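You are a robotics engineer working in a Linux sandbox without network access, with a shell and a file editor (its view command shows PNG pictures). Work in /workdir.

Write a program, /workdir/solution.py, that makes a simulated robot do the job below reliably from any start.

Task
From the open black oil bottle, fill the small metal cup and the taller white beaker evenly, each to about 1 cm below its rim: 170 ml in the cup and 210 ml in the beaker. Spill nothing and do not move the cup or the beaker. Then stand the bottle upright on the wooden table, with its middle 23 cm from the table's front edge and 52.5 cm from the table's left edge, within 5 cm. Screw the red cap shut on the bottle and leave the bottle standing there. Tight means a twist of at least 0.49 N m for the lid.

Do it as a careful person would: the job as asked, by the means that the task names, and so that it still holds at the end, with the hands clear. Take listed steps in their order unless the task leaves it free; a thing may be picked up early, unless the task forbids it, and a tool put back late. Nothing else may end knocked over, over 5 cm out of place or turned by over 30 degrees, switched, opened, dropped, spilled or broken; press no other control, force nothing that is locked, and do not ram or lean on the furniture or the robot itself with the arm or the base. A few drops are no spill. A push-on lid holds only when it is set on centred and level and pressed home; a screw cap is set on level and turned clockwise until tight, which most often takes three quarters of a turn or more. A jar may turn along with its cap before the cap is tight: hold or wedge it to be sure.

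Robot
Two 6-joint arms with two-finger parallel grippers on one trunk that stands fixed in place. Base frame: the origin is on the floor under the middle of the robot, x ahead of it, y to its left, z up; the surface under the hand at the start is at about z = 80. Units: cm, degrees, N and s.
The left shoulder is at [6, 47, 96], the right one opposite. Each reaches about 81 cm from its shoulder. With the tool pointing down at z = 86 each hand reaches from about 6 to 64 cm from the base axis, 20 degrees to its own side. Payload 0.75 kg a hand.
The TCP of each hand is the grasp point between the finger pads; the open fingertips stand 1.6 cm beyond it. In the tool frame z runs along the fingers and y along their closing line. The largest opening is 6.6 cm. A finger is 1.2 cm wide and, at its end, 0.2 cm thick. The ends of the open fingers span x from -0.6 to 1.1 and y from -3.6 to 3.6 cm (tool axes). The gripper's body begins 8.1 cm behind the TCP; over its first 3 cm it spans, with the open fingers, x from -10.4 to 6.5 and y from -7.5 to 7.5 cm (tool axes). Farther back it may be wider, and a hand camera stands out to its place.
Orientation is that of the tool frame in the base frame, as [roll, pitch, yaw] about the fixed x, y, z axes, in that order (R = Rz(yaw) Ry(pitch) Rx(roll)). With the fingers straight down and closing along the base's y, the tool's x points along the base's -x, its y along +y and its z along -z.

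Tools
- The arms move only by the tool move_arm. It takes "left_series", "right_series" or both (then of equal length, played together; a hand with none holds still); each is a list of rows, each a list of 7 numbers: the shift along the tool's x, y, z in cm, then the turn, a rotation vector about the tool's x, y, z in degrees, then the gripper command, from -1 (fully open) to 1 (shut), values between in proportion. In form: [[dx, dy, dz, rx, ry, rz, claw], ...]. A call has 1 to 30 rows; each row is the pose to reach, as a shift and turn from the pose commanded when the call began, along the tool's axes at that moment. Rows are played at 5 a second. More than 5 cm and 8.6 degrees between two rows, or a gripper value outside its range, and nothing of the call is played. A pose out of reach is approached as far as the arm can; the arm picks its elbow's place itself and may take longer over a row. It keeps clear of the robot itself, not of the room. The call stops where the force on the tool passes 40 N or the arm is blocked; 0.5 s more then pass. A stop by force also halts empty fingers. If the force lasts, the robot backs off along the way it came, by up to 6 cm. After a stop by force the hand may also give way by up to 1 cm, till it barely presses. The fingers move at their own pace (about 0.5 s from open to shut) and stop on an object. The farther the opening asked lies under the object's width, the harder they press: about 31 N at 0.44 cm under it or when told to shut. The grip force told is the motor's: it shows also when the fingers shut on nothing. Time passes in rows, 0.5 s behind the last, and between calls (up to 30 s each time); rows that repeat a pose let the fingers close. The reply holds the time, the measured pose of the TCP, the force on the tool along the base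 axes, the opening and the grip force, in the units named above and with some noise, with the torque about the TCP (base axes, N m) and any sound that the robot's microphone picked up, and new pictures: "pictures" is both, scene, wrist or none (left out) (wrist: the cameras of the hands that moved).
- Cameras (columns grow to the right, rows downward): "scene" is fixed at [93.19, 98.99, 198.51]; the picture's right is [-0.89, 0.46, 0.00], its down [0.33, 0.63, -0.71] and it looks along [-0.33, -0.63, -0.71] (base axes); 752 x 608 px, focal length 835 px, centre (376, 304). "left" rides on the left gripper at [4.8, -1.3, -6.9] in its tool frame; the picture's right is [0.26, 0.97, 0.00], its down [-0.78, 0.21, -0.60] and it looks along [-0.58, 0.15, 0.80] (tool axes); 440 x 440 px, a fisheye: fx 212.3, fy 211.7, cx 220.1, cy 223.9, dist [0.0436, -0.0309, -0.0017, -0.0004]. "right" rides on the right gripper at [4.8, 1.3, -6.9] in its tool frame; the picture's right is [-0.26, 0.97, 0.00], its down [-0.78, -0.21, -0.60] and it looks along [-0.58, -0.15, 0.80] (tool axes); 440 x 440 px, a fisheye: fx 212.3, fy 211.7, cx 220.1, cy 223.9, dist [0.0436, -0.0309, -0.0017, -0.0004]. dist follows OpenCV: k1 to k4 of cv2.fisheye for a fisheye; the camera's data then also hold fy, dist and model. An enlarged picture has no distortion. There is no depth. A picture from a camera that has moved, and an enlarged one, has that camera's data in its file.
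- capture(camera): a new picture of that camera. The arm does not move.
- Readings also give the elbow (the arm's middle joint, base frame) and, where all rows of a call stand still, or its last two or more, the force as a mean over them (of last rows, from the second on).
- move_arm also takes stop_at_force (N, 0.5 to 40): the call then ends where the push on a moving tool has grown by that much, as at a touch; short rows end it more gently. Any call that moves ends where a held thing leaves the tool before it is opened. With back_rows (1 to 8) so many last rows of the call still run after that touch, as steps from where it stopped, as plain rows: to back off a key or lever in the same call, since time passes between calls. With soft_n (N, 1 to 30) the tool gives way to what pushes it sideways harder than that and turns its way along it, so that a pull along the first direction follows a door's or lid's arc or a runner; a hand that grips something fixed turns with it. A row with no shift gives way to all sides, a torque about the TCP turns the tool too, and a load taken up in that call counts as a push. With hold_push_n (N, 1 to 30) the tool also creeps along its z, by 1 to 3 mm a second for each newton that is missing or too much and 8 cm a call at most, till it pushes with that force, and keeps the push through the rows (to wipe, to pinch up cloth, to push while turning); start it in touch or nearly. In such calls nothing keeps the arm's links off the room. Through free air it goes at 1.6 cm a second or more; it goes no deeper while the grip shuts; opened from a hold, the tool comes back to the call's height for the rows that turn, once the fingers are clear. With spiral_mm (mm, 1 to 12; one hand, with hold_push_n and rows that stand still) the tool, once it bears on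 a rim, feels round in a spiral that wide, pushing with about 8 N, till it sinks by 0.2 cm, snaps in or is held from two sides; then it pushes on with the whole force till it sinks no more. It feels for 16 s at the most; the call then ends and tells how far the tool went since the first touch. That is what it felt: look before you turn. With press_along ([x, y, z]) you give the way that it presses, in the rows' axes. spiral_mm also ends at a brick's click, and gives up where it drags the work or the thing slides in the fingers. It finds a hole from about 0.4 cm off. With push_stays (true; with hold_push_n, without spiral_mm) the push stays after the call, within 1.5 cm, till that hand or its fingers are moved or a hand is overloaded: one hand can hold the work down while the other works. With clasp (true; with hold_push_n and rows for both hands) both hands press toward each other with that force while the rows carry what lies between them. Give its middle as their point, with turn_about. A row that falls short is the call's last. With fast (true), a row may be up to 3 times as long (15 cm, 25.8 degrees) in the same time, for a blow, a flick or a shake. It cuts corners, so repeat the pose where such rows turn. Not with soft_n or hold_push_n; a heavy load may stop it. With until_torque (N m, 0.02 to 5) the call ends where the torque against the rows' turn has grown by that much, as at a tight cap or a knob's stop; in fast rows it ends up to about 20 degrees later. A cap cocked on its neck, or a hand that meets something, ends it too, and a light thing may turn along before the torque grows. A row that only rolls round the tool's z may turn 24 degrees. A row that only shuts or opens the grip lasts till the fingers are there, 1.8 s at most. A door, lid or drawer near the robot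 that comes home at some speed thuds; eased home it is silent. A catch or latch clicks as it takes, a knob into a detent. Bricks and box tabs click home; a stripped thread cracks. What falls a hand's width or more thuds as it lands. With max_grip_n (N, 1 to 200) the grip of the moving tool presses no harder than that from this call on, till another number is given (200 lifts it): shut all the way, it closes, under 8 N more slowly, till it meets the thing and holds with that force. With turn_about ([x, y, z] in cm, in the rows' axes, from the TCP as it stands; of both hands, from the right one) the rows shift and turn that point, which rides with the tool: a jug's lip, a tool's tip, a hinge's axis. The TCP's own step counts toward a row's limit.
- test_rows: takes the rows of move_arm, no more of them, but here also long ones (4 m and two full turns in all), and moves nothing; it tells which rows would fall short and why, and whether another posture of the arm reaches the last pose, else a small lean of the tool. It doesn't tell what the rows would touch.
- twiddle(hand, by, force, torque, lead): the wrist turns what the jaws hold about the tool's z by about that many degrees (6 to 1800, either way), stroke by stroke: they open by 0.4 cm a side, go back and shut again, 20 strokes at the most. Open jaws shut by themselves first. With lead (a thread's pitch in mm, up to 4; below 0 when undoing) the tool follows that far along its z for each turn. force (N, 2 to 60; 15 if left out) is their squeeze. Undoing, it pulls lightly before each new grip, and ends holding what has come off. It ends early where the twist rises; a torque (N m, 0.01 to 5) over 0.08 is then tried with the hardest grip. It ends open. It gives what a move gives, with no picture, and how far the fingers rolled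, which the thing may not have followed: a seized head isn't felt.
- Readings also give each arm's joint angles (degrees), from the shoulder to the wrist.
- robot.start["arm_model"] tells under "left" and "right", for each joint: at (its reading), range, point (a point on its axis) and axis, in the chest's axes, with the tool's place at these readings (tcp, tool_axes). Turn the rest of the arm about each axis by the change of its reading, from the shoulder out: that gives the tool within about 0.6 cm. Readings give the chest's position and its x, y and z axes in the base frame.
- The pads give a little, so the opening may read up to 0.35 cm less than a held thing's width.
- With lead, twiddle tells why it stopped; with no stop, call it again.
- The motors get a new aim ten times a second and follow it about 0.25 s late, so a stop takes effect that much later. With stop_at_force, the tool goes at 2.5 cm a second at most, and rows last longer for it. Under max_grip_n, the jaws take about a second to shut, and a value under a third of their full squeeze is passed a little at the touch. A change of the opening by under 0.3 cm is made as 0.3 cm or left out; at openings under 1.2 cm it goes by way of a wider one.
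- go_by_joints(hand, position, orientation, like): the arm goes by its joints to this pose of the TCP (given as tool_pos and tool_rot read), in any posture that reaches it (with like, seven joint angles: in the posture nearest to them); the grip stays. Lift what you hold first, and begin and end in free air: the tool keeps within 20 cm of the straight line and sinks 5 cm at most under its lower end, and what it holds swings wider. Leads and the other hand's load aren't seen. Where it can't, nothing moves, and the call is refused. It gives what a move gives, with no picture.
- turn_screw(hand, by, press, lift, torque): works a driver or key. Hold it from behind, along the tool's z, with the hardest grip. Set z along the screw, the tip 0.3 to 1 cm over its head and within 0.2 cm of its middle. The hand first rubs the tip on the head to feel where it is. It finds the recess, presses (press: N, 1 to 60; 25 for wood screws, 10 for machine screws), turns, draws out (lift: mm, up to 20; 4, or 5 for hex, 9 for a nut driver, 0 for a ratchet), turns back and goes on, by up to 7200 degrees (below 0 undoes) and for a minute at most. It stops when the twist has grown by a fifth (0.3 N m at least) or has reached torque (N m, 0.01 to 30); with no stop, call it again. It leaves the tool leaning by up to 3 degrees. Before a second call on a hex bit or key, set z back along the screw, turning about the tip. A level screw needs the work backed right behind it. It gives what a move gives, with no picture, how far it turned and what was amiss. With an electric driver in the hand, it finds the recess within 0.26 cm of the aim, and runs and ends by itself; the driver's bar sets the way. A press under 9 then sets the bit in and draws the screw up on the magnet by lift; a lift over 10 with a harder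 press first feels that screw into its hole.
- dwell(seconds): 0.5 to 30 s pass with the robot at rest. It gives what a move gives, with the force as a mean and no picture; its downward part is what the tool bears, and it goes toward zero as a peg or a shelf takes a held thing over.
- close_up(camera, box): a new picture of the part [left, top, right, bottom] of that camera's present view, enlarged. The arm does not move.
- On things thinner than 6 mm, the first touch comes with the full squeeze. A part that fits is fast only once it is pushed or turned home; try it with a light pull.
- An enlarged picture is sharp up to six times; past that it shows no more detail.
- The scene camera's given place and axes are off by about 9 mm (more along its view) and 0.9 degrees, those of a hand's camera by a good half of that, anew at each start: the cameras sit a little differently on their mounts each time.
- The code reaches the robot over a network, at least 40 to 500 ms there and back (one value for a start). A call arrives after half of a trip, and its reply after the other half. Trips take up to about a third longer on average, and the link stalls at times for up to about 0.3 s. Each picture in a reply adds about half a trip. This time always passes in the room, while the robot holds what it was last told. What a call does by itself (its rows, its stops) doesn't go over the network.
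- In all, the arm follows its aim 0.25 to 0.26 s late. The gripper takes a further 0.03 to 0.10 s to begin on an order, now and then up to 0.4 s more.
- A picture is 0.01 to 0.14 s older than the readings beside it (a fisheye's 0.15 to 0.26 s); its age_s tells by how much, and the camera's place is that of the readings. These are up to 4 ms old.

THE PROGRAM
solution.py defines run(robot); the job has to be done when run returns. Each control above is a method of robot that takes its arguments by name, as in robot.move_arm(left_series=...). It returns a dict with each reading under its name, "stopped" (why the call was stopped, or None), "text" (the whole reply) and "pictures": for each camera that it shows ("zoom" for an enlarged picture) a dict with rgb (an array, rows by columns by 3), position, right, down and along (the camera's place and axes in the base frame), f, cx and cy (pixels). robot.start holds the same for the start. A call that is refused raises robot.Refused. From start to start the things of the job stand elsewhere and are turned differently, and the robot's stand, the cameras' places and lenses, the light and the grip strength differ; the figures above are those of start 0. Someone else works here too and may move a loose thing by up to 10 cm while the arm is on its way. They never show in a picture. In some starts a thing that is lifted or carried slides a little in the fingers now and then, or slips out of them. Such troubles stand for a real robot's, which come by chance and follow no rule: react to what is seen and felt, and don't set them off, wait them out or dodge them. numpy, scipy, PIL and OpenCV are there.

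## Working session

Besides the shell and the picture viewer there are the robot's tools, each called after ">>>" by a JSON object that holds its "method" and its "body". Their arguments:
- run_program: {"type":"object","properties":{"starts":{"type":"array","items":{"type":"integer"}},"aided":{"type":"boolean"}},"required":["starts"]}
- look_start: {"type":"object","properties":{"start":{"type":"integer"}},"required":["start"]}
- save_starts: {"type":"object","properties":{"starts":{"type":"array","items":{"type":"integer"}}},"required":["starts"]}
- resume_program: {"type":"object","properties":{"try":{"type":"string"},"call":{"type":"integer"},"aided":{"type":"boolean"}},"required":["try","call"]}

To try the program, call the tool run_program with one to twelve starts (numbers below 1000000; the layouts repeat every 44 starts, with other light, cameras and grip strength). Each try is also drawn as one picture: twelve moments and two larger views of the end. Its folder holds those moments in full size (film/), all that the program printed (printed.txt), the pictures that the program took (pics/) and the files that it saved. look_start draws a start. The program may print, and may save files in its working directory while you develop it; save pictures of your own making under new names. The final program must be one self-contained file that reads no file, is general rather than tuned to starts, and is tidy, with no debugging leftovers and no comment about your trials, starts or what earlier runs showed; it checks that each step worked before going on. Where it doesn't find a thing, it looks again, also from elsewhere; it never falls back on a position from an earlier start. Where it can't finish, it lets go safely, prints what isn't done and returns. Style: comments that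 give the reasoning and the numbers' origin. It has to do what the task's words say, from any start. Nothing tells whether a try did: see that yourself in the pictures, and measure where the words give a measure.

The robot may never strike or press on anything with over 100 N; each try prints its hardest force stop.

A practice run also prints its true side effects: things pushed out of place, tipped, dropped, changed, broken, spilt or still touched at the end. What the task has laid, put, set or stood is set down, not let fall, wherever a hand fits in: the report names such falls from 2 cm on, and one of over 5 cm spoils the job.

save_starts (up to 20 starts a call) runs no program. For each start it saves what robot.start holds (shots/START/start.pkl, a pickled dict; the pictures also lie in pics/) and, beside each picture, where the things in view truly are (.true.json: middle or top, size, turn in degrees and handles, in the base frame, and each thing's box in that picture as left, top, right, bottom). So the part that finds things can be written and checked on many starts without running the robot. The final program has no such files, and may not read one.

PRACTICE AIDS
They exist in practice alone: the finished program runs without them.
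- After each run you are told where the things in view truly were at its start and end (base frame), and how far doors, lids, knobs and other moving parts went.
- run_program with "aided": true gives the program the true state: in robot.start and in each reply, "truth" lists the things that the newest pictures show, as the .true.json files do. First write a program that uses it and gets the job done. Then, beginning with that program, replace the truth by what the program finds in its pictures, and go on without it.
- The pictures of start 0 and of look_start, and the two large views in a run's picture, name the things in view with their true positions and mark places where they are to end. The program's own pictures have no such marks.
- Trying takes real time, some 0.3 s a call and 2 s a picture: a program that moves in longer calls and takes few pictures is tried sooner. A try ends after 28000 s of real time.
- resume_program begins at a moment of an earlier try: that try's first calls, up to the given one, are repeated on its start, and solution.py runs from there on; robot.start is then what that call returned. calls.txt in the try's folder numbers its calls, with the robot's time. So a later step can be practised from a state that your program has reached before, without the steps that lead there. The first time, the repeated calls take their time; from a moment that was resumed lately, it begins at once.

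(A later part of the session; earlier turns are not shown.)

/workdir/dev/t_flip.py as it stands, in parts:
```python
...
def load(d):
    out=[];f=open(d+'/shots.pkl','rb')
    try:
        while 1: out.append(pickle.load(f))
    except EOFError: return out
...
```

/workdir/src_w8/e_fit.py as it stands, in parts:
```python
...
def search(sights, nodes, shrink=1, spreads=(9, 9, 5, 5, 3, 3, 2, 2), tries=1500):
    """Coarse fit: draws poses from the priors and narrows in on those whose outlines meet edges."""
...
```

View /workdir/dev/ends_058.png

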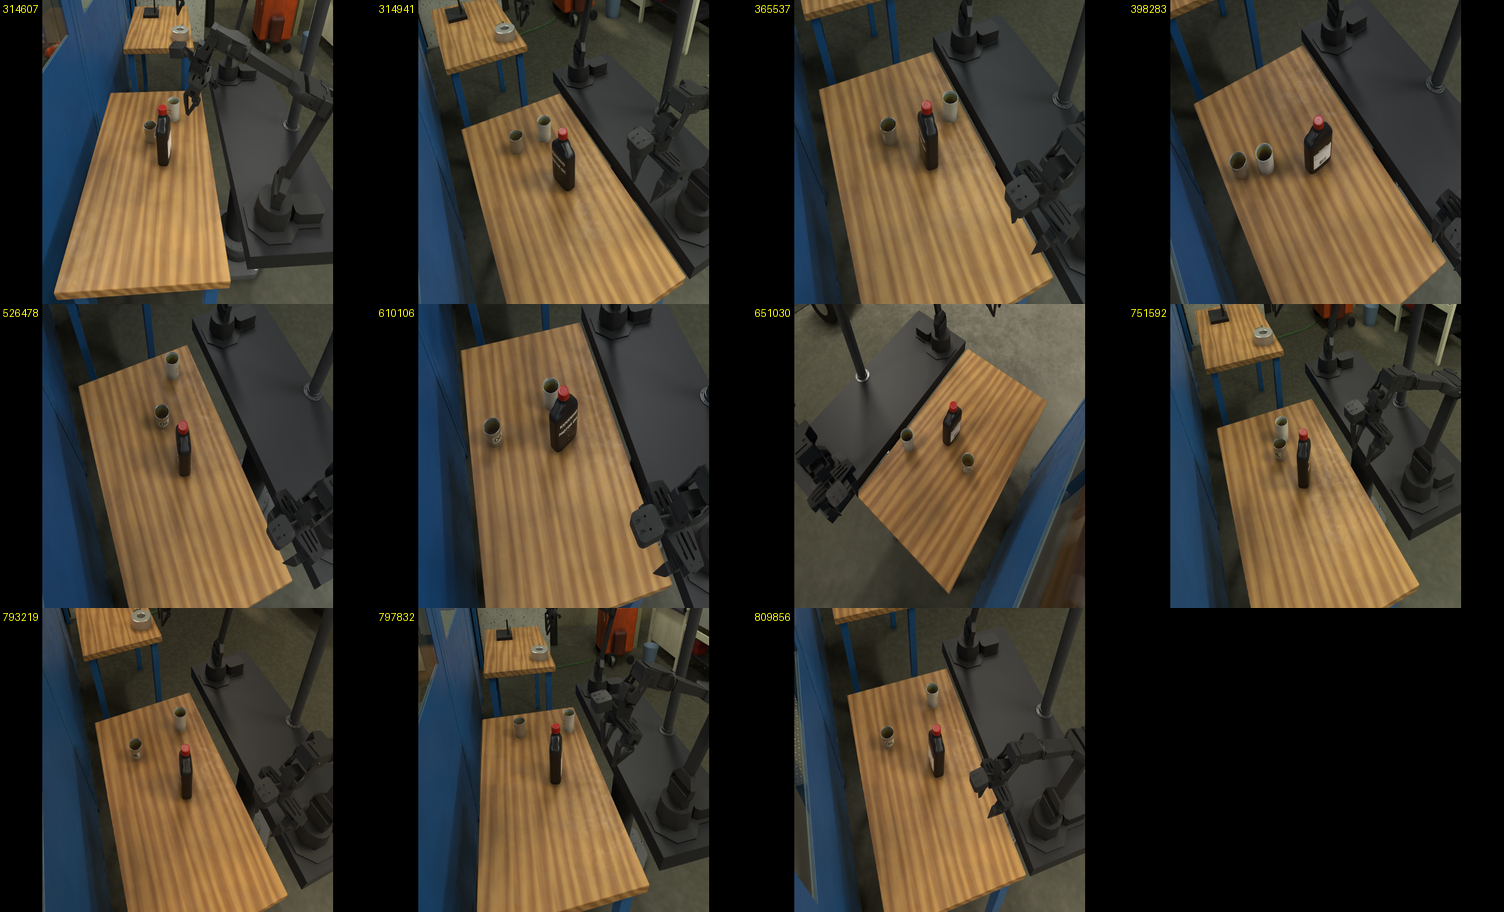

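```bash
cd /workdir && sed -n 150,300p src/n_cap.py; cat src/z_run.py; cat runs/058_start751592/calls.txt | tail -130 | awk '{printf "%s | ", $0} END {print ""}' | cut -c1-6000
```

```text
        return pose(rot_z(azimuth(start[:3, 2]) - azimuth(tool[:3, 2])), point) @ tool

    above = hand.kin.follow(posture, line(start, level_cap(scene.neck + (NECK_TOP + 2.5) * UP)))
    travel(scene, hand, above[-1:] if above else [])
    scene.fix(hand)
    mouth = None
    for _ in range(3):
        check_hold(hand)
        for look in range(5):
            seen = sight_mouth(scene)
            mouth = mouth if seen is None else seen     # close above it, the cap may hide it
            if mouth is None and look > 2:
                raise Setback("the left hand doesn't see the bottle's mouth")
            if mouth is None:
                hand.move(shifted(hand.pose, 1.5 * UP), speed=4.0)
                continue
            rim = level_cap(mouth + (NECK_TOP - BOTTLE.height) * UP)
            over, close = shifted(rim, 1.3 * UP), shifted(rim, 0.35 * UP)
            d, a = gap(hand.pose, over)
            hand.settle(over, 0.1)
            if d < 1.0 and a < 3.0:
                break
        for height in (0.95, 0.65):     # short steps in free air teach the joints' friction on the way down
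            hand.move(shifted(rim, height * UP), speed=2.0)
        hand.settle(close, 0.08)
        st(hand, f'close {(hand.pose - close)[:3, 3].round(2)}', scene.cap)  #DBG
        on_neck = 0.35 + 0.65 * (NECK_TOP - SEATED)
        sunk = hand.lower(close, 2.4, 0.5)
        st(hand, f'sunk {sunk:.2f} {(hand.pose - close)[:2, 3].round(2)}', scene.cap)  #DBG
        if sunk < on_neck and feel_round(hand, shifted(close, -(sunk + 0.5) * UP)):
            hand.lower(hand.pose, 2.0, 0.6)
        st(hand, f'sunk at last {close[2, 3] - hand.pose[2, 3]:.2f}', scene.cap)  #DBG
        if close[2, 3] - hand.pose[2, 3] > on_neck:
            return
        hand.move(over, speed=3.0)
        hand.touching = False
    raise Setback("the cap doesn't go onto the neck")


def screw_cap(scene, begin, span, fresh):
    """Turns the cap clockwise until it is tight, in strokes of span degrees; the hand is begin degrees
    into the first. fresh tells that the cap was only just set on.

    The joints' friction makes the turning arm feel too much twist and the holding arm too little, so
    their mean is taken. It stays under 0.3 N m while the cap runs free and then grows by 0.03 a degree,
    up to the 0.6 to 1.0 at which the fingers slip. A single reading may be 0.15 off, so to be well past
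    the 0.49 asked the cap is turned until the twist passes 0.8, or the fingers have long been slipping."""
    hand, holder = scene.rig.left, scene.rig.right
    total, strained, at_rest = 0.0, 0.0, []
    axis, seated = (hand.pose @ hand.grasp)[:3, 3], hand.pose
    start, low = turned(seated, begin * UP, axis), 0.0

    def turn(a, b, down, spin):
        angles = np.linspace(a, b, 2 + int(abs(b - a) / 2.5))[1:]
        poses = [shifted(turned(start, -angle * UP, axis), -down * UP) for angle in angles]
        path = hand.kin.follow(hand.joints, poses)
        return hand.drive(path, spin=spin) if path else "out of reach"

    while total < 900.0:
        at_rest.append(holder.reading("torque")[2])
        steps = np.linspace(begin, span, 1 + math.ceil((span - begin) / 15.0))
        for a, b in zip(steps, steps[1:]):
            stopped = turn(a, b, low + 0.7, 20.0)       # 0.7 cm press the cap down with some 4 N
            total += b - a
            twist = (np.median(at_rest) - holder.reading("torque")[2] + hand.reading("torque")[2]) / 2
            if twist > 0.45:
                strained += b - a
            elif twist < 0.25:
                at_rest.append(holder.reading("torque")[2])
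                strained = max(0.0, strained - (b - a)) if a else strained
            DBG.setdefault('tw', []).append(f'{total:.0f}:{twist:.2f}({holder.reading("torque")[2]}/{hand.reading("torque")[2]}/{hand.opening})')  #DBG
            # On a cap that turns no more, the fingers walk off over its edge.
            ended = strained >= 25.0 and (twist > 0.8 or stopped or hand.opening < CAP_WIDTH - 0.2)
            if ended or twist > 0.95 or strained >= 70.0:
                st(hand, ' '.join(DBG.pop('tw')), scene.cap)  #DBG
                if fresh and not low:       # the thread takes three quarters of a turn
                    turn(b, begin, 0.0, 20.0)
                    hand.move(shifted(seated, 3.0 * UP), speed=3.0)
                    hand.touching = False
                    raise Setback("the cap sits cocked on the neck")
                return
            if stopped:
                break
        st(hand, ' '.join(DBG.pop('tw')), scene.cap)  #DBG
        # Off the table the fingers can hold the cap 0.3 cm lower, and it sinks 0.4 cm a turn.
        begin, low = 0.0, 0.3 + 0.4 * min(total / 360.0, 1.0)
        hand.grip(-0.8, 2)
        turn(b, 0.0, low, 35.0)
        hand.settle(shifted(start, -low * UP), 0.15, 4)
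        if gap(hand.pose, shifted(start, -low * UP))[0] > 0.7:
            raise Setback("the left arm can't follow the cap round")
        hand.grip(SHUT, 3)
        if abs(hand.opening - CAP_WIDTH) > 0.45:
            raise Setback("the cap is not between the fingers")
    raise Setback("the cap turns without getting tight")


def close_bottle(scene):
    """Screws the cap on, whether it lies on the table, is in the hand or sits loose on the neck."""
    hand, cap, right = scene.rig.left, scene.cap, scene.rig.right
    holder = body_balls(right.kin, right.joints, BODY_WIDTH)
    check_hold(hand)
    if not hand.held:
        locate(scene, [cap])
    if fresh := hand.held or not scene.capped:
        fetch_cap(scene)
    strokes = {pitch: best_stroke(scene, scene.neck, pitch, holder)
               for pitch in ([cap_pitch(hand)] if fresh else CAP_PITCHES)}
    pitch, stroke = max(strokes.items(), key=lambda item: len(item[1]))
    log('stroke', len(stroke), pitch)  #DBG
    if len(stroke) < 4:
        raise Unfinished("the left hand has no room to turn the cap")
    # The hand comes in where the elbow is well bent, since a stretched arm moves coarsely.
    first = int(np.argmax([min(q[2], BENT_ELBOW + 20.0) for q in stroke[:-3]]))
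    try:
        if fresh:
            seat_cap(scene, stroke[first])
        else:
            grasp = Grasp(azimuth(hand.kin.chain(stroke[first])[2][:3, 2]), pitch, CAP_HOLD, CAP_WIDTH)
            take(scene, hand, cap, reachable(scene, hand, cap, cap.T, [grasp], holder), lift=False)
            hand.touching = True
        screw_cap(scene, 7.5 * first, 7.5 * (len(stroke) - 1), fresh)
    finally:
        if hand.touching:
            cap.T, scene.cap_tried = pose(None, scene.neck + SEATED * UP), True
            release(hand, 3.0 * hand.pose[:3, 2] - 3.0 * UP)


# ---------------------------------------------------------------------------------------------
# The job
# ---------------------------------------------------------------------------------------------

def free_hand(scene, hand):
    """Sets down or lets go of what a hand holds, and takes the hand out of the way."""
    check_hold(hand)
    if hand.held and not hand.touching:
        put_down(scene, hand, scene.goal if hand.held is scene.bottle else hand.held.place)
    elif hand.touching or hand.claw != OPEN:
        release(hand)
    park(scene, hand)


def faults(scene):
    """What the last readings of the levels and a last look at the table show to be amiss."""
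    scene.update()
    found = [f"the {vessel.name} holds about {vessel.filled:.0f} ml instead of {vessel.wanted:.0f}"
             for vessel in (scene.cup, scene.beaker) if abs(vessel.filled - vessel.wanted) > 15.0]
    if scene.bottle not in scene.standing() or np.linalg.norm(scene.bottle.place - scene.goal) > 5.0:
        found.append("the bottle is not seen standing at its place")
    if not scene.capped:
        found.append("the cap is not seen on the bottle")
    return found


def run(robot):
    scene, undone = Scene(Rig(robot)), []
    dbg_begin(scene)  #DBG
    try:
        survey(scene)
        report(scene)  #DBG
        attempt(locate, scene, [scene.cup, scene.beaker])
        first, second = pouring_order(scene)
        attempt(fill, scene, first, [second])
        save(scene, 'first')  #DBG
        attempt(fill, scene, second, [])
        save(scene, 'second')  #DBG
        attempt(stand_bottle, scene)
        save(scene, 'stood')  #DBG
        attempt(close_bottle, scene)
    except (Unfinished, robot.Refused) as why:
        undone.append(f"{why}; the job ended there")
        log('UNFINISHED', why)  #DBG
    if scene.table is not None:
        for hand in (scene.rig.left, scene.rig.right):      # the right one steadies the bottle to the last
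            try:
                attempt(free_hand, scene, hand)
            except (Unfinished, robot.Refused) as why:
                undone.append(f"the {hand.side} hand is not clear: {why}")
        undone += faults(scene)
        measure(scene)  #DBG
    for fault in undone:
        print(f"Not done: {fault}.")
    if not undone:
        print("Cup and beaker are filled, and the bottle stands at its place with the cap tight.")
    log('END', undone)  #DBG
238 320.3 s move_arm | 239 320.4 s capture | 240 328.4 s move_arm | 241 330.1 s move_arm | 242 330.2 s capture | 243 332.6 s move_arm | 244 332.8 s capture | 245 333.1 s capture | 246 333.9 s capture | 247 334.2 s close_up | 248 336.1 s move_arm | 249 337.6 s move_arm | 250 337.8 s capture | 251 341.2 s move_arm | 252 342.9 s move_arm | 253 345.3 s move_arm | 254 352.2 s move_arm | 255 354.7 s move_arm | 256 354.9 s capture | 257 358.6 s move_arm | 258 358.8 s capture | 259 361.3 s move_arm | 260 361.4 s capture | 261 363.9 s move_arm | 262 365.1 s go_by_joints | 263 365.3 s capture | 264 365.6 s capture | 265 365.8 s close_up | 266 369.1 s move_arm | 267 370.6 s move_arm | 268 372.4 s move_arm | 269 374.7 s move_arm | 270 375.8 s move_arm | 271 377.1 s move_arm | 272 378.7 s move_arm | 273 378.9 s capture | 274 379.2 s close_up | 275 385.0 s move_arm | 276 385.2 s capture | 277 385.5 s capture | 278 386.2 s capture | 279 386.5 s close_up | 280 388.3 s move_arm | 281 390.0 s move_arm | 282 391.6 s move_arm | 283 393.3 s move_arm | 284 394.8 s move_arm | 285 396.3 s move_arm | 286 398.0 s move_arm | 287 399.8 s move_arm | 288 401.5 s move_arm | 289 403.4 s move_arm | 290 405.1 s move_arm | 291 406.8 s move_arm | 292 408.6 s move_arm | 293 410.9 s move_arm | 294 413.4 s move_arm | 295 415.9 s move_arm | 296 417.2 s move_arm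 | 297 420.2 s move_arm | 298 421.7 s move_arm | 299 423.2 s move_arm | 300 425.5 s move_arm | 301 427.9 s move_arm | 302 430.4 s move_arm | 303 431.7 s move_arm | 304 434.8 s move_arm | 305 436.3 s move_arm | 306 438.5 s move_arm | 307 441.0 s move_arm | 308 443.5 s move_arm | 309 444.8 s move_arm | 310 447.9 s move_arm | 311 449.3 s move_arm | 312 451.6 s move_arm | 313 454.1 s move_arm | 314 456.6 s move_arm | 315 457.8 s move_arm | 316 461.1 s move_arm | 317 462.6 s move_arm | 318 464.1 s move_arm | 319 466.4 s move_arm | 320 468.8 s move_arm | 321 471.3 s move_arm | 322 472.6 s move_arm | 323 475.7 s move_arm | 324 477.1 s move_arm | 325 479.4 s move_arm | 326 481.7 s move_arm | 327 484.2 s move_arm | 328 485.5 s move_arm | 329 488.6 s move_arm | 330 490.0 s move_arm | 331 491.5 s move_arm | 332 493.8 s move_arm | 333 496.1 s move_arm | 334 498.6 s move_arm | 335 499.8 s move_arm | 336 502.9 s move_arm | 337 504.4 s move_arm | 338 506.7 s move_arm | 339 509.3 s move_arm | 340 512.0 s move_arm | 341 513.3 s move_arm | 342 516.3 s move_arm | 343 517.8 s move_arm | 344 519.3 s move_arm | 345 521.8 s move_arm | 346 524.2 s move_arm | 347 526.7 s move_arm | 348 528.0 s move_arm | 349 531.1 s move_arm | 350 532.6 s move_arm | 351 534.9 s move_arm | 352 535.7 s move_arm | 353 537.0 s move_arm | 354 540.1 s move_arm | 355 546.6 s move_arm | 356 546.7 s capture | 357 547.7 s move_arm | 358 549.9 s move_arm | 359 554.3 s move_arm | 360 556.6 s move_arm | 361 557.6 s go_by_joints | 362 557.8 s capture | 363 559.1 s go_by_joints | 364 565.8 s move_arm | 365 567.3 s move_arm | 366 567.5 s capture | 367 567.8 s capture | 
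```

```bash
cd /workdir && grep -H " stand \[" runs/*/log.txt | sed 's/.*runs\///; s/\/log.txt:/ /' | python3 -c "
import sys,re,numpy as np
rows=[]
for l in sys.stdin:
    m=re.search(r'stand \[([^\]]*)\]',l); v=np.array(list(map(float,m.group(1).split())))
    s=int(re.search(r'start(\d+)',l).group(1))
    rows.append((round(float(np.hypot(*v[:2])),1),l.split()[0],s%44,v[:2]))
print(len(rows), 'far:')
for r in sorted(rows,key=lambda r:-r[0]):
    if r[0]>1.5: print(r)
"; echo $((751592%44)); cat dev/sim.py | head -80; ls shots | wc -l
```

```text
63 far:
(3.5, '032_start2', 2, array([-2.5,  2.5]))
(3.3, '033_start2', 2, array([-2.3,  2.3]))
(3.3, '036_start468', 28, array([-1.7, -2.8]))
(2.3, '036_start470', 30, array([0.1, 2.3]))
28
"""The whole program on an ideal kinematic robot with perfect sight: finds dead ends of the planning."""
exec(''.join(l for f in sorted(__import__('glob').glob('/workdir/src/[a-z]_*.py')) for l in open(f) if '#DBG' not in l))
import glob,pickle,json,sys,time,warnings,os
warnings.simplefilter('ignore'); np.set_printoptions(suppress=True,precision=2,linewidth=200,legacy='1.25')
LAY={}
STARTS=[int(d.split('/')[-1]) for d in glob.glob('/workdir/shots/*') if os.path.exists(d+'/start.pkl')]
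for i in STARTS:
    for c in ['left','right','scene']:
        for t in json.load(open(f'/workdir/shots/{i}/pics/000_{c}.true.json'))['things']: LAY.setdefault(i%44,{})[t['name']]=t
def tpose(t):
    c=t['centre'];return pose(rot_z(t['yaw']),[c[0],c[1],80.0])
W={}; NOTES=[]
Hand.joints=property(lambda h:h.q); Hand.opening=property(lambda h:h.op)
def _drive(h,path,**o):
    h.q=np.array(path[-1]); W['spin']=W.get('spin',0)
    return None
Hand.drive=_drive
Hand.jump=lambda h,q:_drive(h,[q]); Hand.synchronise=lambda h,l=0:None; Hand.order=lambda h,q,s=0:None
def _play(h,poses,claw=None,**o):
    if claw is not None: h.claw=claw
    if h.claw!=SHUT: h.op=6.6
    elif not h.held or h.op>6:
        p=apply(h.pose,PADS); sc=W['sc']
        h.op=CAP_WIDTH if h.held is sc.cap or np.linalg.norm(p-apply(W['T'](sc.cap),UP*1.3))<1.5 else NECK_WIDTH if p[2]>98 else BODY_WIDTH
Hand.play=_play
def _lower(h,T,most,lag):
    h.touching=True; z=(T@h.grasp)[2,3]; d=z-(TABLE_Z+SEATED if z>95 else TABLE_Z)
    h.move(shifted(T,-d*UP)); return d
Hand.lower=_lower
_reading=Hand.reading
def reading(h,n):
    if n=='torque':
        if h.side=='left': W['n']=W.get('n',0)+1; return [0,0,0.2 if W['n']<22 else 1.7]
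        return [0,0,0.0]
    return _reading(h,n)
Hand.reading=reading
Rig.call=lambda r,n,**a:{}
def _update(sc,view=None):
    for t in sc.things:
        if t.T is None: t.T=W['last'][t]
        W['last'][t]=t.T
    return []
Scene.update=_update; Scene.view=lambda sc,h=None:None; Scene.fix=lambda sc,h:True; Scene.close_view=lambda *a:None
class S: match=shown=1.0
Scene.fit=lambda sc,v,t,T,*a:(T,S)
Scene.hide_things=lambda *a:None
check_grasp=lambda sc,h:None
sight_mouth=lambda sc:sc.neck+BOTTLE.height*UP
class Gauge:
    def __init__(s,sc,v,pour,hand=None):
        s.v=v; sp=Space(sc,sc.rig.right,BODY_WIDTH,(sc.bottle,sc.rig.right.grasp))
        seen=pour.seen_from(sc.camera[:3,3],sp)
        if hand or seen<0.45 or pour.strain>0.3: NOTES.append(f'{v.name}:{"hand" if hand else "scene"} seen {seen:.2f} strain {pour.strain:.2f}')
    def read(s): return s.v.wanted
def run_in(sc,g,v): yield 95.0
_attempt=attempt
def attempt(step,*a,tries=8):
    def logged(*a):
        try: return step(*a)
        except Setback as e: NOTES.append(f'SETBACK {step.__name__}: {e}'); raise
    return _attempt(logged,*a,tries=3)
_shift=shift_bottle
def shift_bottle(*a): NOTES.append('shift'); return _shift(*a)
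def episode(seed,moved):
    rng=np.random.default_rng(seed); L=seed%44; W.clear(); NOTES.clear()
    own=[i for i in STARTS if i%44==L]; i=own[rng.integers(len(own))]
    class R: start=pickle.load(open(f'/workdir/shots/{i}/start.pkl','rb')); Refused=KeyError
    off=np.append(rng.normal(0,1.1,2),0); lay=LAY[L]
    Hand.read_pose0=Hand.read_pose
    rig=Rig(R); sc=Scene(rig); W['sc']=sc; W['T']=lambda t:t.T
    for h in rig.hands:
        e=np.concatenate([rng.normal(0,1,6)*[.5,.5,.5,2,1.2,2],off+rng.normal(0,.4,3)*[1,1,.5]])
        h.errors=e; h.kin=h.nominal.moved(e[:6],e[6:]); h.q=h.read_joints+e[:6]; h.op=6.6
    cam=pickle.load(open(f'/workdir/shots/{STARTS[rng.integers(len(STARTS))]}/start.pkl','rb'))
    sc.camera=View(cam['pictures']['scene'],'scene').T
    sc.table=pose(None,np.array(lay['long wooden table']['top'] if 'long wooden table' in lay else TABLE44)+off)
    for t,n in zip(sc.things,('motor oil bottle','oil cup','coolant beaker','lid')):
        t.T=shifted(tpose(lay[n]),off) if n in lay else pose(None,sc.table[:3,3]+[-21,-2 if L==12 else 0,0])
    what=''
    if moved:
52
```

```bash
cd /workdir && python3 - <<'E'
import glob,json,collections
t=collections.defaultdict(set)
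for d in glob.glob('shots/*'):
    try: s=int(d.split('/')[-1])
    except: continue
    fs=glob.glob(d+'/**/*scene*.true.json',recursive=True)
    if not fs: continue
    j=json.load(open(fs[0]))
    things=j if isinstance(j,list) else j.get('things',j)
    for th in things:
        if 'long wooden' in th.get('name',''):
            p=th.get('top') or th.get('middle'); t[(p[0],p[1])].add(s%44)
for k in sorted(t): print(k,sorted(t[k]))
E
sed -n 165,204p src/k_choose.py; sed -n 1,68p src/n_cap.py
```

```text
(50.0, -12.5) [30]
(50.0, -2.5) [1, 2, 20, 29, 32, 39]
(50.0, 2.5) [0, 4, 9, 11, 13, 34, 38, 42, 43]
(50.0, 7.5) [5, 6, 8, 14, 17, 23, 27, 33, 35, 36, 37, 40, 41]
(50.0, 12.5) [10, 15, 16, 19, 21, 22]
(50.0, 17.5) [3]
(55.0, 2.5) [12, 18]
(55.0, 7.5) [25, 31]
(55.0, 12.5) [7, 24]
(55.0, 22.5) [28]
            # It must also reach 4 cm higher, where it comes from and goes to.
            q, above = hand.kin.solve(T), hand.kin.solve(shifted(T, 4.0 * UP))
            if q and above and hand.kin.margin(q[branch]) > 4.0 and space.room(q[branch]) > 1.0:
                joined = run and np.abs(q[branch] - run[-1]).max() < 25.0
                run = (run if joined else []) + [q[branch]]
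            else:
                run = []
            best = max(best, run, key=len)
    while len(best) > 6 and min(best[0][2], best[-1][2]) < BENT_ELBOW:
        best = best[1:] if best[0][2] < best[-1][2] else best[:-1]
    spare = max(0, len(best) - 12) // 2     # 90 degrees are enough; keep the middle
    return best[spare:spare + 13]


class Stand:
    """A way to stand the bottle: its pose, the right arm's postures down to it, and the pitch with
    which the left hand then brings the cap. It keeps one pitch from the table to the neck, so
    that the cap arrives level."""

    def __init__(self, T, path, pitch):
        self.T, self.path, self.pitch = T, path, pitch


def set_downs(scene, grasp, place):
    """(grade, the bottle's pose, postures down to it) for standing the held bottle at a place."""
    hand, found = scene.rig.right, []
    space = Space(scene, hand, places={scene.bottle: None, scene.cap: None}, other=NOBODY)
    back = unit(inverse(grasp)[:3, 2] * [1, 1, 0])
    for yaw in np.arange(0.0, 360.0, 7.5):
        B = pose(rot_z(yaw), place)
        at, balls = B @ inverse(grasp), placed(B, BOTTLE_BALLS)
        if all(t.clearance(balls, T) > 1.5 for t, T in space.places.items()):
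            out = shifted(at, UP - 9.0 * B[:3, :3] @ back)
            poses = [shifted(at, 11.0 * UP), shifted(at, 4.0 * UP), at, blend(at, out, 0.5), out]
            found += [(grade - effort(hand.joints, path[0]) / 1000, B, path[:3])
                      for path, grade in space.paths(poses, 1.2, 1.0)]
    return sorted(found, key=lambda f: -f[0])


def stands(scene, grasp, pitches):
# ---------------------------------------------------------------------------------------------
# Standing the bottle and screwing the cap on
# ---------------------------------------------------------------------------------------------

def tip_cap(scene, ways):
    """Takes a fallen cap so that it is turned by a quarter when it is set down again."""
    hand, cap = scene.rig.left, scene.cap
    first = take(scene, hand, cap, ways).hold[0] == TIP_PITCHES[0]
    middle = apply(hand.grasp, cap.shape.middle)
    R = (tool_axes(0.0, TIP_PITCHES[1]) if first else tool_axes(180.0, TIP_PITCHES[0])).T
    cap.shape = CAP if cap.shape is LYING_CAP else LYING_CAP
    hand.hold(cap, pose(R, middle - R @ cap.shape.middle))


def right_cap(scene):
    """Sees to it that a cap that has fallen stands upright, where the left hand can take it."""
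    hand, cap = scene.rig.left, scene.cap

    def ways_on(T, grade=0.5):
        grasps = cap_grasps(CAP_PITCHES[0]) if cap.shape is CAP else tip_grasps(cap.shape)
        return [way for way in reachable(scene, hand, cap, T, grasps) if way[0] > grade][:6]

    for _ in range(7):      # two quarter turns do it; more are for a misjudged end or a further slip
        if hand.held:
            put_down(scene, hand, cap.place, ways_on)
            if cap.shape is CAP:
                cap.T = None        # it is sought anew, which shows whether the right end is up
        locate(scene, [cap])
        ways = ways_on(cap.T, 0.1)
        log('right_cap', [k for k in ('CAP', 'FLIPPED_CAP', 'LYING_CAP') if globals()[k] is cap.shape], cap.place.round(1), round(azimuth(cap.T[:3, 0])), [(round(w[0], 2), w[1].hold[0]) for w in ways])  #DBG
        if ways and cap.shape is CAP:
            cap.fallen = False
            return
        if ways:
            tip_cap(scene, ways)
        else:                       # it must first be moved, by any grasp that reaches it
            height, step = (cap.shape.middle[2], 180) if cap.shape is LYING_CAP else (CAP_HOLD, 15)
            grasps = [Grasp(az, pitch, height, CAP_WIDTH)
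                      for az in range(0, 360, step) for pitch in (40.0, 65.0, 90.0, 115.0)]
            take(scene, hand, cap, reachable(scene, hand, cap, cap.T, grasps)[:6])
    raise Unfinished("the cap can't be stood upright")


def fetch_cap(scene):
    """Gets the cap into the left hand, at a pitch with which it can then be screwed on."""
    rig, cap = scene.rig, scene.cap
    check_hold(rig.left)
    if cap.fallen:
        right_cap(scene)
    if rig.left.held:
        return
    locate(scene, [cap])
    ways = {pitch: reachable(scene, rig.left, cap, cap.T, cap_grasps(pitch), NOBODY)
            for pitch in CAP_PITCHES}
    pitches = sorted((p for p in CAP_PITCHES if ways[p]), key=lambda p: ways[p][0][0] < 0.3)
    if rig.right.touching:      # the bottle stands already
        holder = body_balls(rig.right.kin, rig.right.joints, BODY_WIDTH)
        pitches = [p for p in pitches if len(best_stroke(scene, scene.neck, p, holder)) > 4]
    else:
        pitches = [stand.pitch for _, stand in stands(scene, rig.right.grasp, pitches)]
    if not pitches:
        raise Unfinished("the left hand can't both take the cap and screw it on")
    ways = reachable(scene, rig.left, cap, cap.T, cap_grasps(pitches[0]))
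    if not ways or ways[0][0] < 0.3 and not rig.right.touching:
        park(scene, rig.right)
        ways = reachable(scene, rig.left, cap, cap.T, cap_grasps(pitches[0]))
    log('cap', pitches[0], [round(w[0], 2) for w in ways[:4]])  #DBG
    take(scene, rig.left, cap, ways[:6])
```

>>> {"method": "run_program", "body": {"starts": [254258,816288,836789,38654,623918,377736,170123,244342,762140,551897,454105]}}

```text
start 254258: the program ran to its end; ended at 495 s after 341 calls; force stops 0; side effects: none; picture: runs/059_start254258/film.png
truly, at the start (base frame, cm): motor oil bottle middle [49.4, 10.4, 91.1], turned -100.0 degrees; oil cup middle [61.9, -15.0, 83.8], turned -20.0 degrees; coolant beaker middle [29.6, -13.2, 84.5], turned 39.0 degrees; long wooden table top [50.0, 7.5, 80.0], turned 90.0 degrees; lid middle [29.0, 13.4, 81.1], turned 90.0 degrees
truly, at the end (base frame, cm): motor oil bottle middle [43.3, 7.4, 91.1], turned -98.0 degrees; oil cup middle [61.9, -15.0, 83.8], turned -20.0 degrees; coolant beaker middle [29.6, -13.2, 84.5], turned 39.0 degrees; long wooden table top [50.0, 7.5, 80.0], turned 90.0 degrees
Cup and beaker are filled, and the bottle stands at its place with the cap tight.

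start 816288: the program ran to its end; ended at 492 s after 263 calls; force stops 0; side effects: none; picture: runs/059_start816288/film.png
truly, at the start (base frame, cm): motor oil bottle middle [36.7, 0.8, 91.1], turned 4.0 degrees; oil cup middle [52.8, -16.8, 83.8], turned 176.0 degrees; coolant beaker middle [30.0, -23.2, 84.5], turned 167.0 degrees; long wooden table top [50.0, 2.5, 80.0], turned 90.0 degrees; lid middle [23.3, 13.0, 81.1], turned 90.0 degrees
truly, at the end (base frame, cm): motor oil bottle middle [43.2, 1.9, 91.1], turned 73.0 degrees; oil cup middle [52.8, -16.8, 83.8], turned 176.0 degrees; coolant beaker middle [30.0, -23.2, 84.5], turned 167.0 degrees; long wooden table top [50.0, 2.5, 80.0], turned 90.0 degrees
Cup and beaker are filled, and the bottle stands at its place with the cap tight.

start 836789: the program ran to its end; ended at 503 s after 349 calls; force stops 0; side effects: none; picture: runs/059_start836789/film.png
truly, at the start (base frame, cm): motor oil bottle middle [46.8, 1.6, 91.1], turned 119.0 degrees; oil cup middle [62.8, -11.1, 83.8], turned 117.0 degrees; coolant beaker middle [33.5, -7.9, 84.5], turned 91.0 degrees; long wooden table top [50.0, 7.5, 80.0], turned 90.0 degrees; lid middle [29.0, 10.3, 81.1], turned 90.0 degrees
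truly, at the end (base frame, cm): motor oil bottle middle [43.0, 8.1, 91.1], turned 90.0 degrees; oil cup middle [62.8, -11.1, 83.8], turned 117.0 degrees; coolant beaker middle [33.5, -7.9, 84.5], turned 91.0 degrees; long wooden table top [50.0, 7.5, 80.0], turned 90.0 degrees; lid middle [43.0, 8.1, 101.6], turned -102.0 degrees
Cup and beaker are filled, and the bottle stands at its place with the cap tight.

start 38654: the program ran to its end; ended at 486 s after 322 calls; force stops 0; side effects: none; picture: runs/059_start38654/film.png
truly, at the start (base frame, cm): motor oil bottle middle [35.4, 24.9, 91.1], turned -127.0 degrees; oil cup middle [52.9, 0.4, 83.8], turned 42.0 degrees; coolant beaker middle [32.8, -5.7, 84.5], turned 68.0 degrees; long wooden table top [50.0, 12.5, 80.0], turned 90.0 degrees; lid middle [25.0, 23.0, 81.1], turned 90.0 degrees
truly, at the end (base frame, cm): motor oil bottle middle [44.5, 13.5, 91.1], turned -150.0 degrees; oil cup middle [52.9, 0.4, 83.8], turned 42.0 degrees; coolant beaker middle [32.8, -5.7, 84.5], turned 67.0 degrees; lid middle [44.5, 13.5, 101.6], turned 12.0 degrees
Cup and beaker are filled, and the bottle stands at its place with the cap tight.

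start 623918: the program ran to its end; ended at 538 s after 343 calls; force stops 0; side effects: none; picture: runs/059_start623918/film.png
truly, at the start (base frame, cm): motor oil bottle middle [24.5, -11.0, 91.1], turned 137.0 degrees; oil cup middle [52.2, -20.7, 83.8], turned 53.0 degrees; coolant beaker middle [40.6, -20.9, 84.5], turned -60.0 degrees; long wooden table top [50.0, 2.5, 80.0], turned 90.0 degrees
truly, at the end (base frame, cm): motor oil bottle middle [43.1, 2.9, 91.1], turned -76.0 degrees; oil cup middle [52.2, -20.7, 83.8], turned 53.0 degrees; coolant beaker middle [40.6, -20.9, 84.5], turned -60.0 degrees; long wooden table top [50.0, 2.5, 80.0], turned 90.0 degrees
Cup and beaker are filled, and the bottle stands at its place with the cap tight.

start 377736: the program ran to its end; ended at 427 s after 308 calls; force stops 0; side effects: none; picture: runs/059_start377736/film.png
truly, at the start (base frame, cm): motor oil bottle middle [33.9, -14.6, 91.1], turned 86.0 degrees; oil cup middle [55.9, -15.9, 83.8], turned -94.0 degrees; coolant beaker middle [43.6, -41.5, 84.5], turned -70.0 degrees; long wooden table top [50.0, 7.5, 80.0], turned 90.0 degrees
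truly, at the end (base frame, cm): motor oil bottle middle [43.1, 6.9, 91.1], turned 82.0 degrees; oil cup middle [55.9, -15.9, 83.8], turned -94.0 degrees; coolant beaker middle [43.6, -41.5, 84.5], turned -70.0 degrees; long wooden table top [50.0, 7.5, 80.0], turned 90.0 degrees
Cup and beaker are filled, and the bottle stands at its place with the cap tight.

start 170123: the program ran to its end; ended at 498 s after 337 calls; force stops 0; side effects: none; picture: runs/059_start170123/film.png
truly, at the start (base frame, cm): motor oil bottle middle [25.5, -6.5, 91.1], turned 171.0 degrees; oil cup middle [57.3, -25.5, 83.8], turned -89.0 degrees; coolant beaker middle [39.3, -21.7, 84.5], turned -10.0 degrees; long wooden table top [50.0, 12.5, 80.0], turned 90.0 degrees; lid middle [29.0, 3.7, 81.1], turned 90.0 degrees
truly, at the end (base frame, cm): motor oil bottle middle [42.4, 12.7, 91.1], turned -100.0 degrees; oil cup middle [57.3, -25.5, 83.8], turned -89.0 degrees; coolant beaker middle [39.3, -21.7, 84.5], turned -10.0 degrees; long wooden table top [50.0, 12.5, 80.0], turned 90.0 degrees; lid middle [42.4, 12.7, 101.5], turned -98.0 degrees
Cup and beaker are filled, and the bottle stands at its place with the cap tight.

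start 244342: the program ran to its end; ended at 507 s after 338 calls; force stops 0; side effects: none; picture: runs/059_start244342/film.png
truly, at the start (base frame, cm): motor oil bottle middle [37.9, 15.2, 91.1], turned -64.0 degrees; oil cup middle [45.2, 0.5, 83.8], turned -171.0 degrees; coolant beaker middle [37.2, -19.2, 84.5], turned 179.0 degrees; long wooden table top [50.0, 12.5, 80.0], turned 90.0 degrees; lid middle [24.1, 23.0, 81.1], turned 90.0 degrees
truly, at the end (base frame, cm): motor oil bottle middle [43.0, 13.0, 91.1], turned -106.0 degrees; oil cup middle [45.2, 0.5, 83.8], turned -171.0 degrees; coolant beaker middle [37.2, -19.2, 84.5], turned 179.0 degrees; long wooden table top [50.0, 12.5, 80.0], turned 90.0 degrees; lid middle [43.0, 13.0, 101.5], turned -59.0 degrees
Cup and beaker are filled, and the bottle stands at its place with the cap tight.

start 762140: the program ran to its end; ended at 516 s after 359 calls; force stops 0; side effects: none; picture: runs/059_start762140/film.png
truly, at the start (base frame, cm): motor oil bottle middle [35.8, 11.3, 91.1], turned -45.0 degrees; oil cup middle [53.7, -11.5, 83.8], turned -151.0 degrees; coolant beaker middle [29.4, -2.8, 84.5], turned -56.0 degrees; long wooden table top [50.0, 12.5, 80.0], turned 90.0 degrees; lid middle [23.7, 23.0, 81.1], turned 90.0 degrees
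truly, at the end (base frame, cm): motor oil bottle middle [42.9, 12.6, 91.1], turned -98.0 degrees; oil cup middle [53.7, -11.5, 83.8], turned -151.0 degrees; coolant beaker middle [29.4, -2.8, 84.5], turned -56.0 degrees; long wooden table top [50.0, 12.5, 80.0], turned 90.0 degrees; lid middle [42.9, 12.6, 101.6], turned -46.0 degrees
Cup and beaker are filled, and the bottle stands at its place with the cap tight.

start 551897: the program ran to its end; ended at 579 s after 338 calls; force stops 0; side effects: none; picture: runs/059_start551897/film.png
truly, at the start (base frame, cm): motor oil bottle middle [36.0, -12.7, 91.1], turned -79.0 degrees; oil cup middle [48.5, -6.8, 83.8], turned -46.0 degrees; coolant beaker middle [39.5, -28.5, 84.5], turned 127.0 degrees; long wooden table top [50.0, 7.5, 80.0], turned 90.0 degrees; lid middle [29.0, 2.9, 81.1], turned 90.0 degrees
truly, at the end (base frame, cm): motor oil bottle middle [43.3, 7.4, 91.1], turned -100.0 degrees; oil cup middle [48.5, -6.8, 83.8], turned -46.0 degrees; coolant beaker middle [39.5, -28.5, 84.5], turned 127.0 degrees; long wooden table top [50.0, 7.5, 80.0], turned 90.0 degrees
Cup and beaker are filled, and the bottle stands at its place with the cap tight.

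start 454105: the program ran to its end; ended at 404 s after 229 calls; force stops 20, the hardest at 40 N; side effects: none; picture: runs/059_start454105/film.png
truly, at the start (base frame, cm): motor oil bottle middle [41.4, -9.0, 91.1], turned -63.0 degrees; oil cup middle [58.9, -27.1, 83.8], turned -160.0 degrees; coolant beaker middle [38.4, -23.7, 84.5], turned 80.0 degrees; long wooden table top [55.0, 7.5, 80.0], turned 90.0 degrees; lid middle [34.0, 5.0, 81.1], turned 90.0 degrees
truly, at the end (base frame, cm): motor oil bottle middle [48.0, 7.8, 91.1], turned -100.0 degrees; oil cup middle [58.9, -27.1, 83.8], turned -160.0 degrees; coolant beaker middle [38.4, -23.7, 84.5], turned 80.0 degrees; long wooden table top [55.0, 7.5, 80.0], turned 90.0 degrees
Not done: the right arm stopped: stopped in row 5 (right hand): the force on the tool passed its limit at 40 N (the readings are from after the stop); the commanded pose is now the measured one; the job ended there.
Not done: the cup holds about 0 ml instead of 168.
Not done: the beaker holds about 0 ml instead of 214.
Not done: the cap is not seen on the bottle.
```

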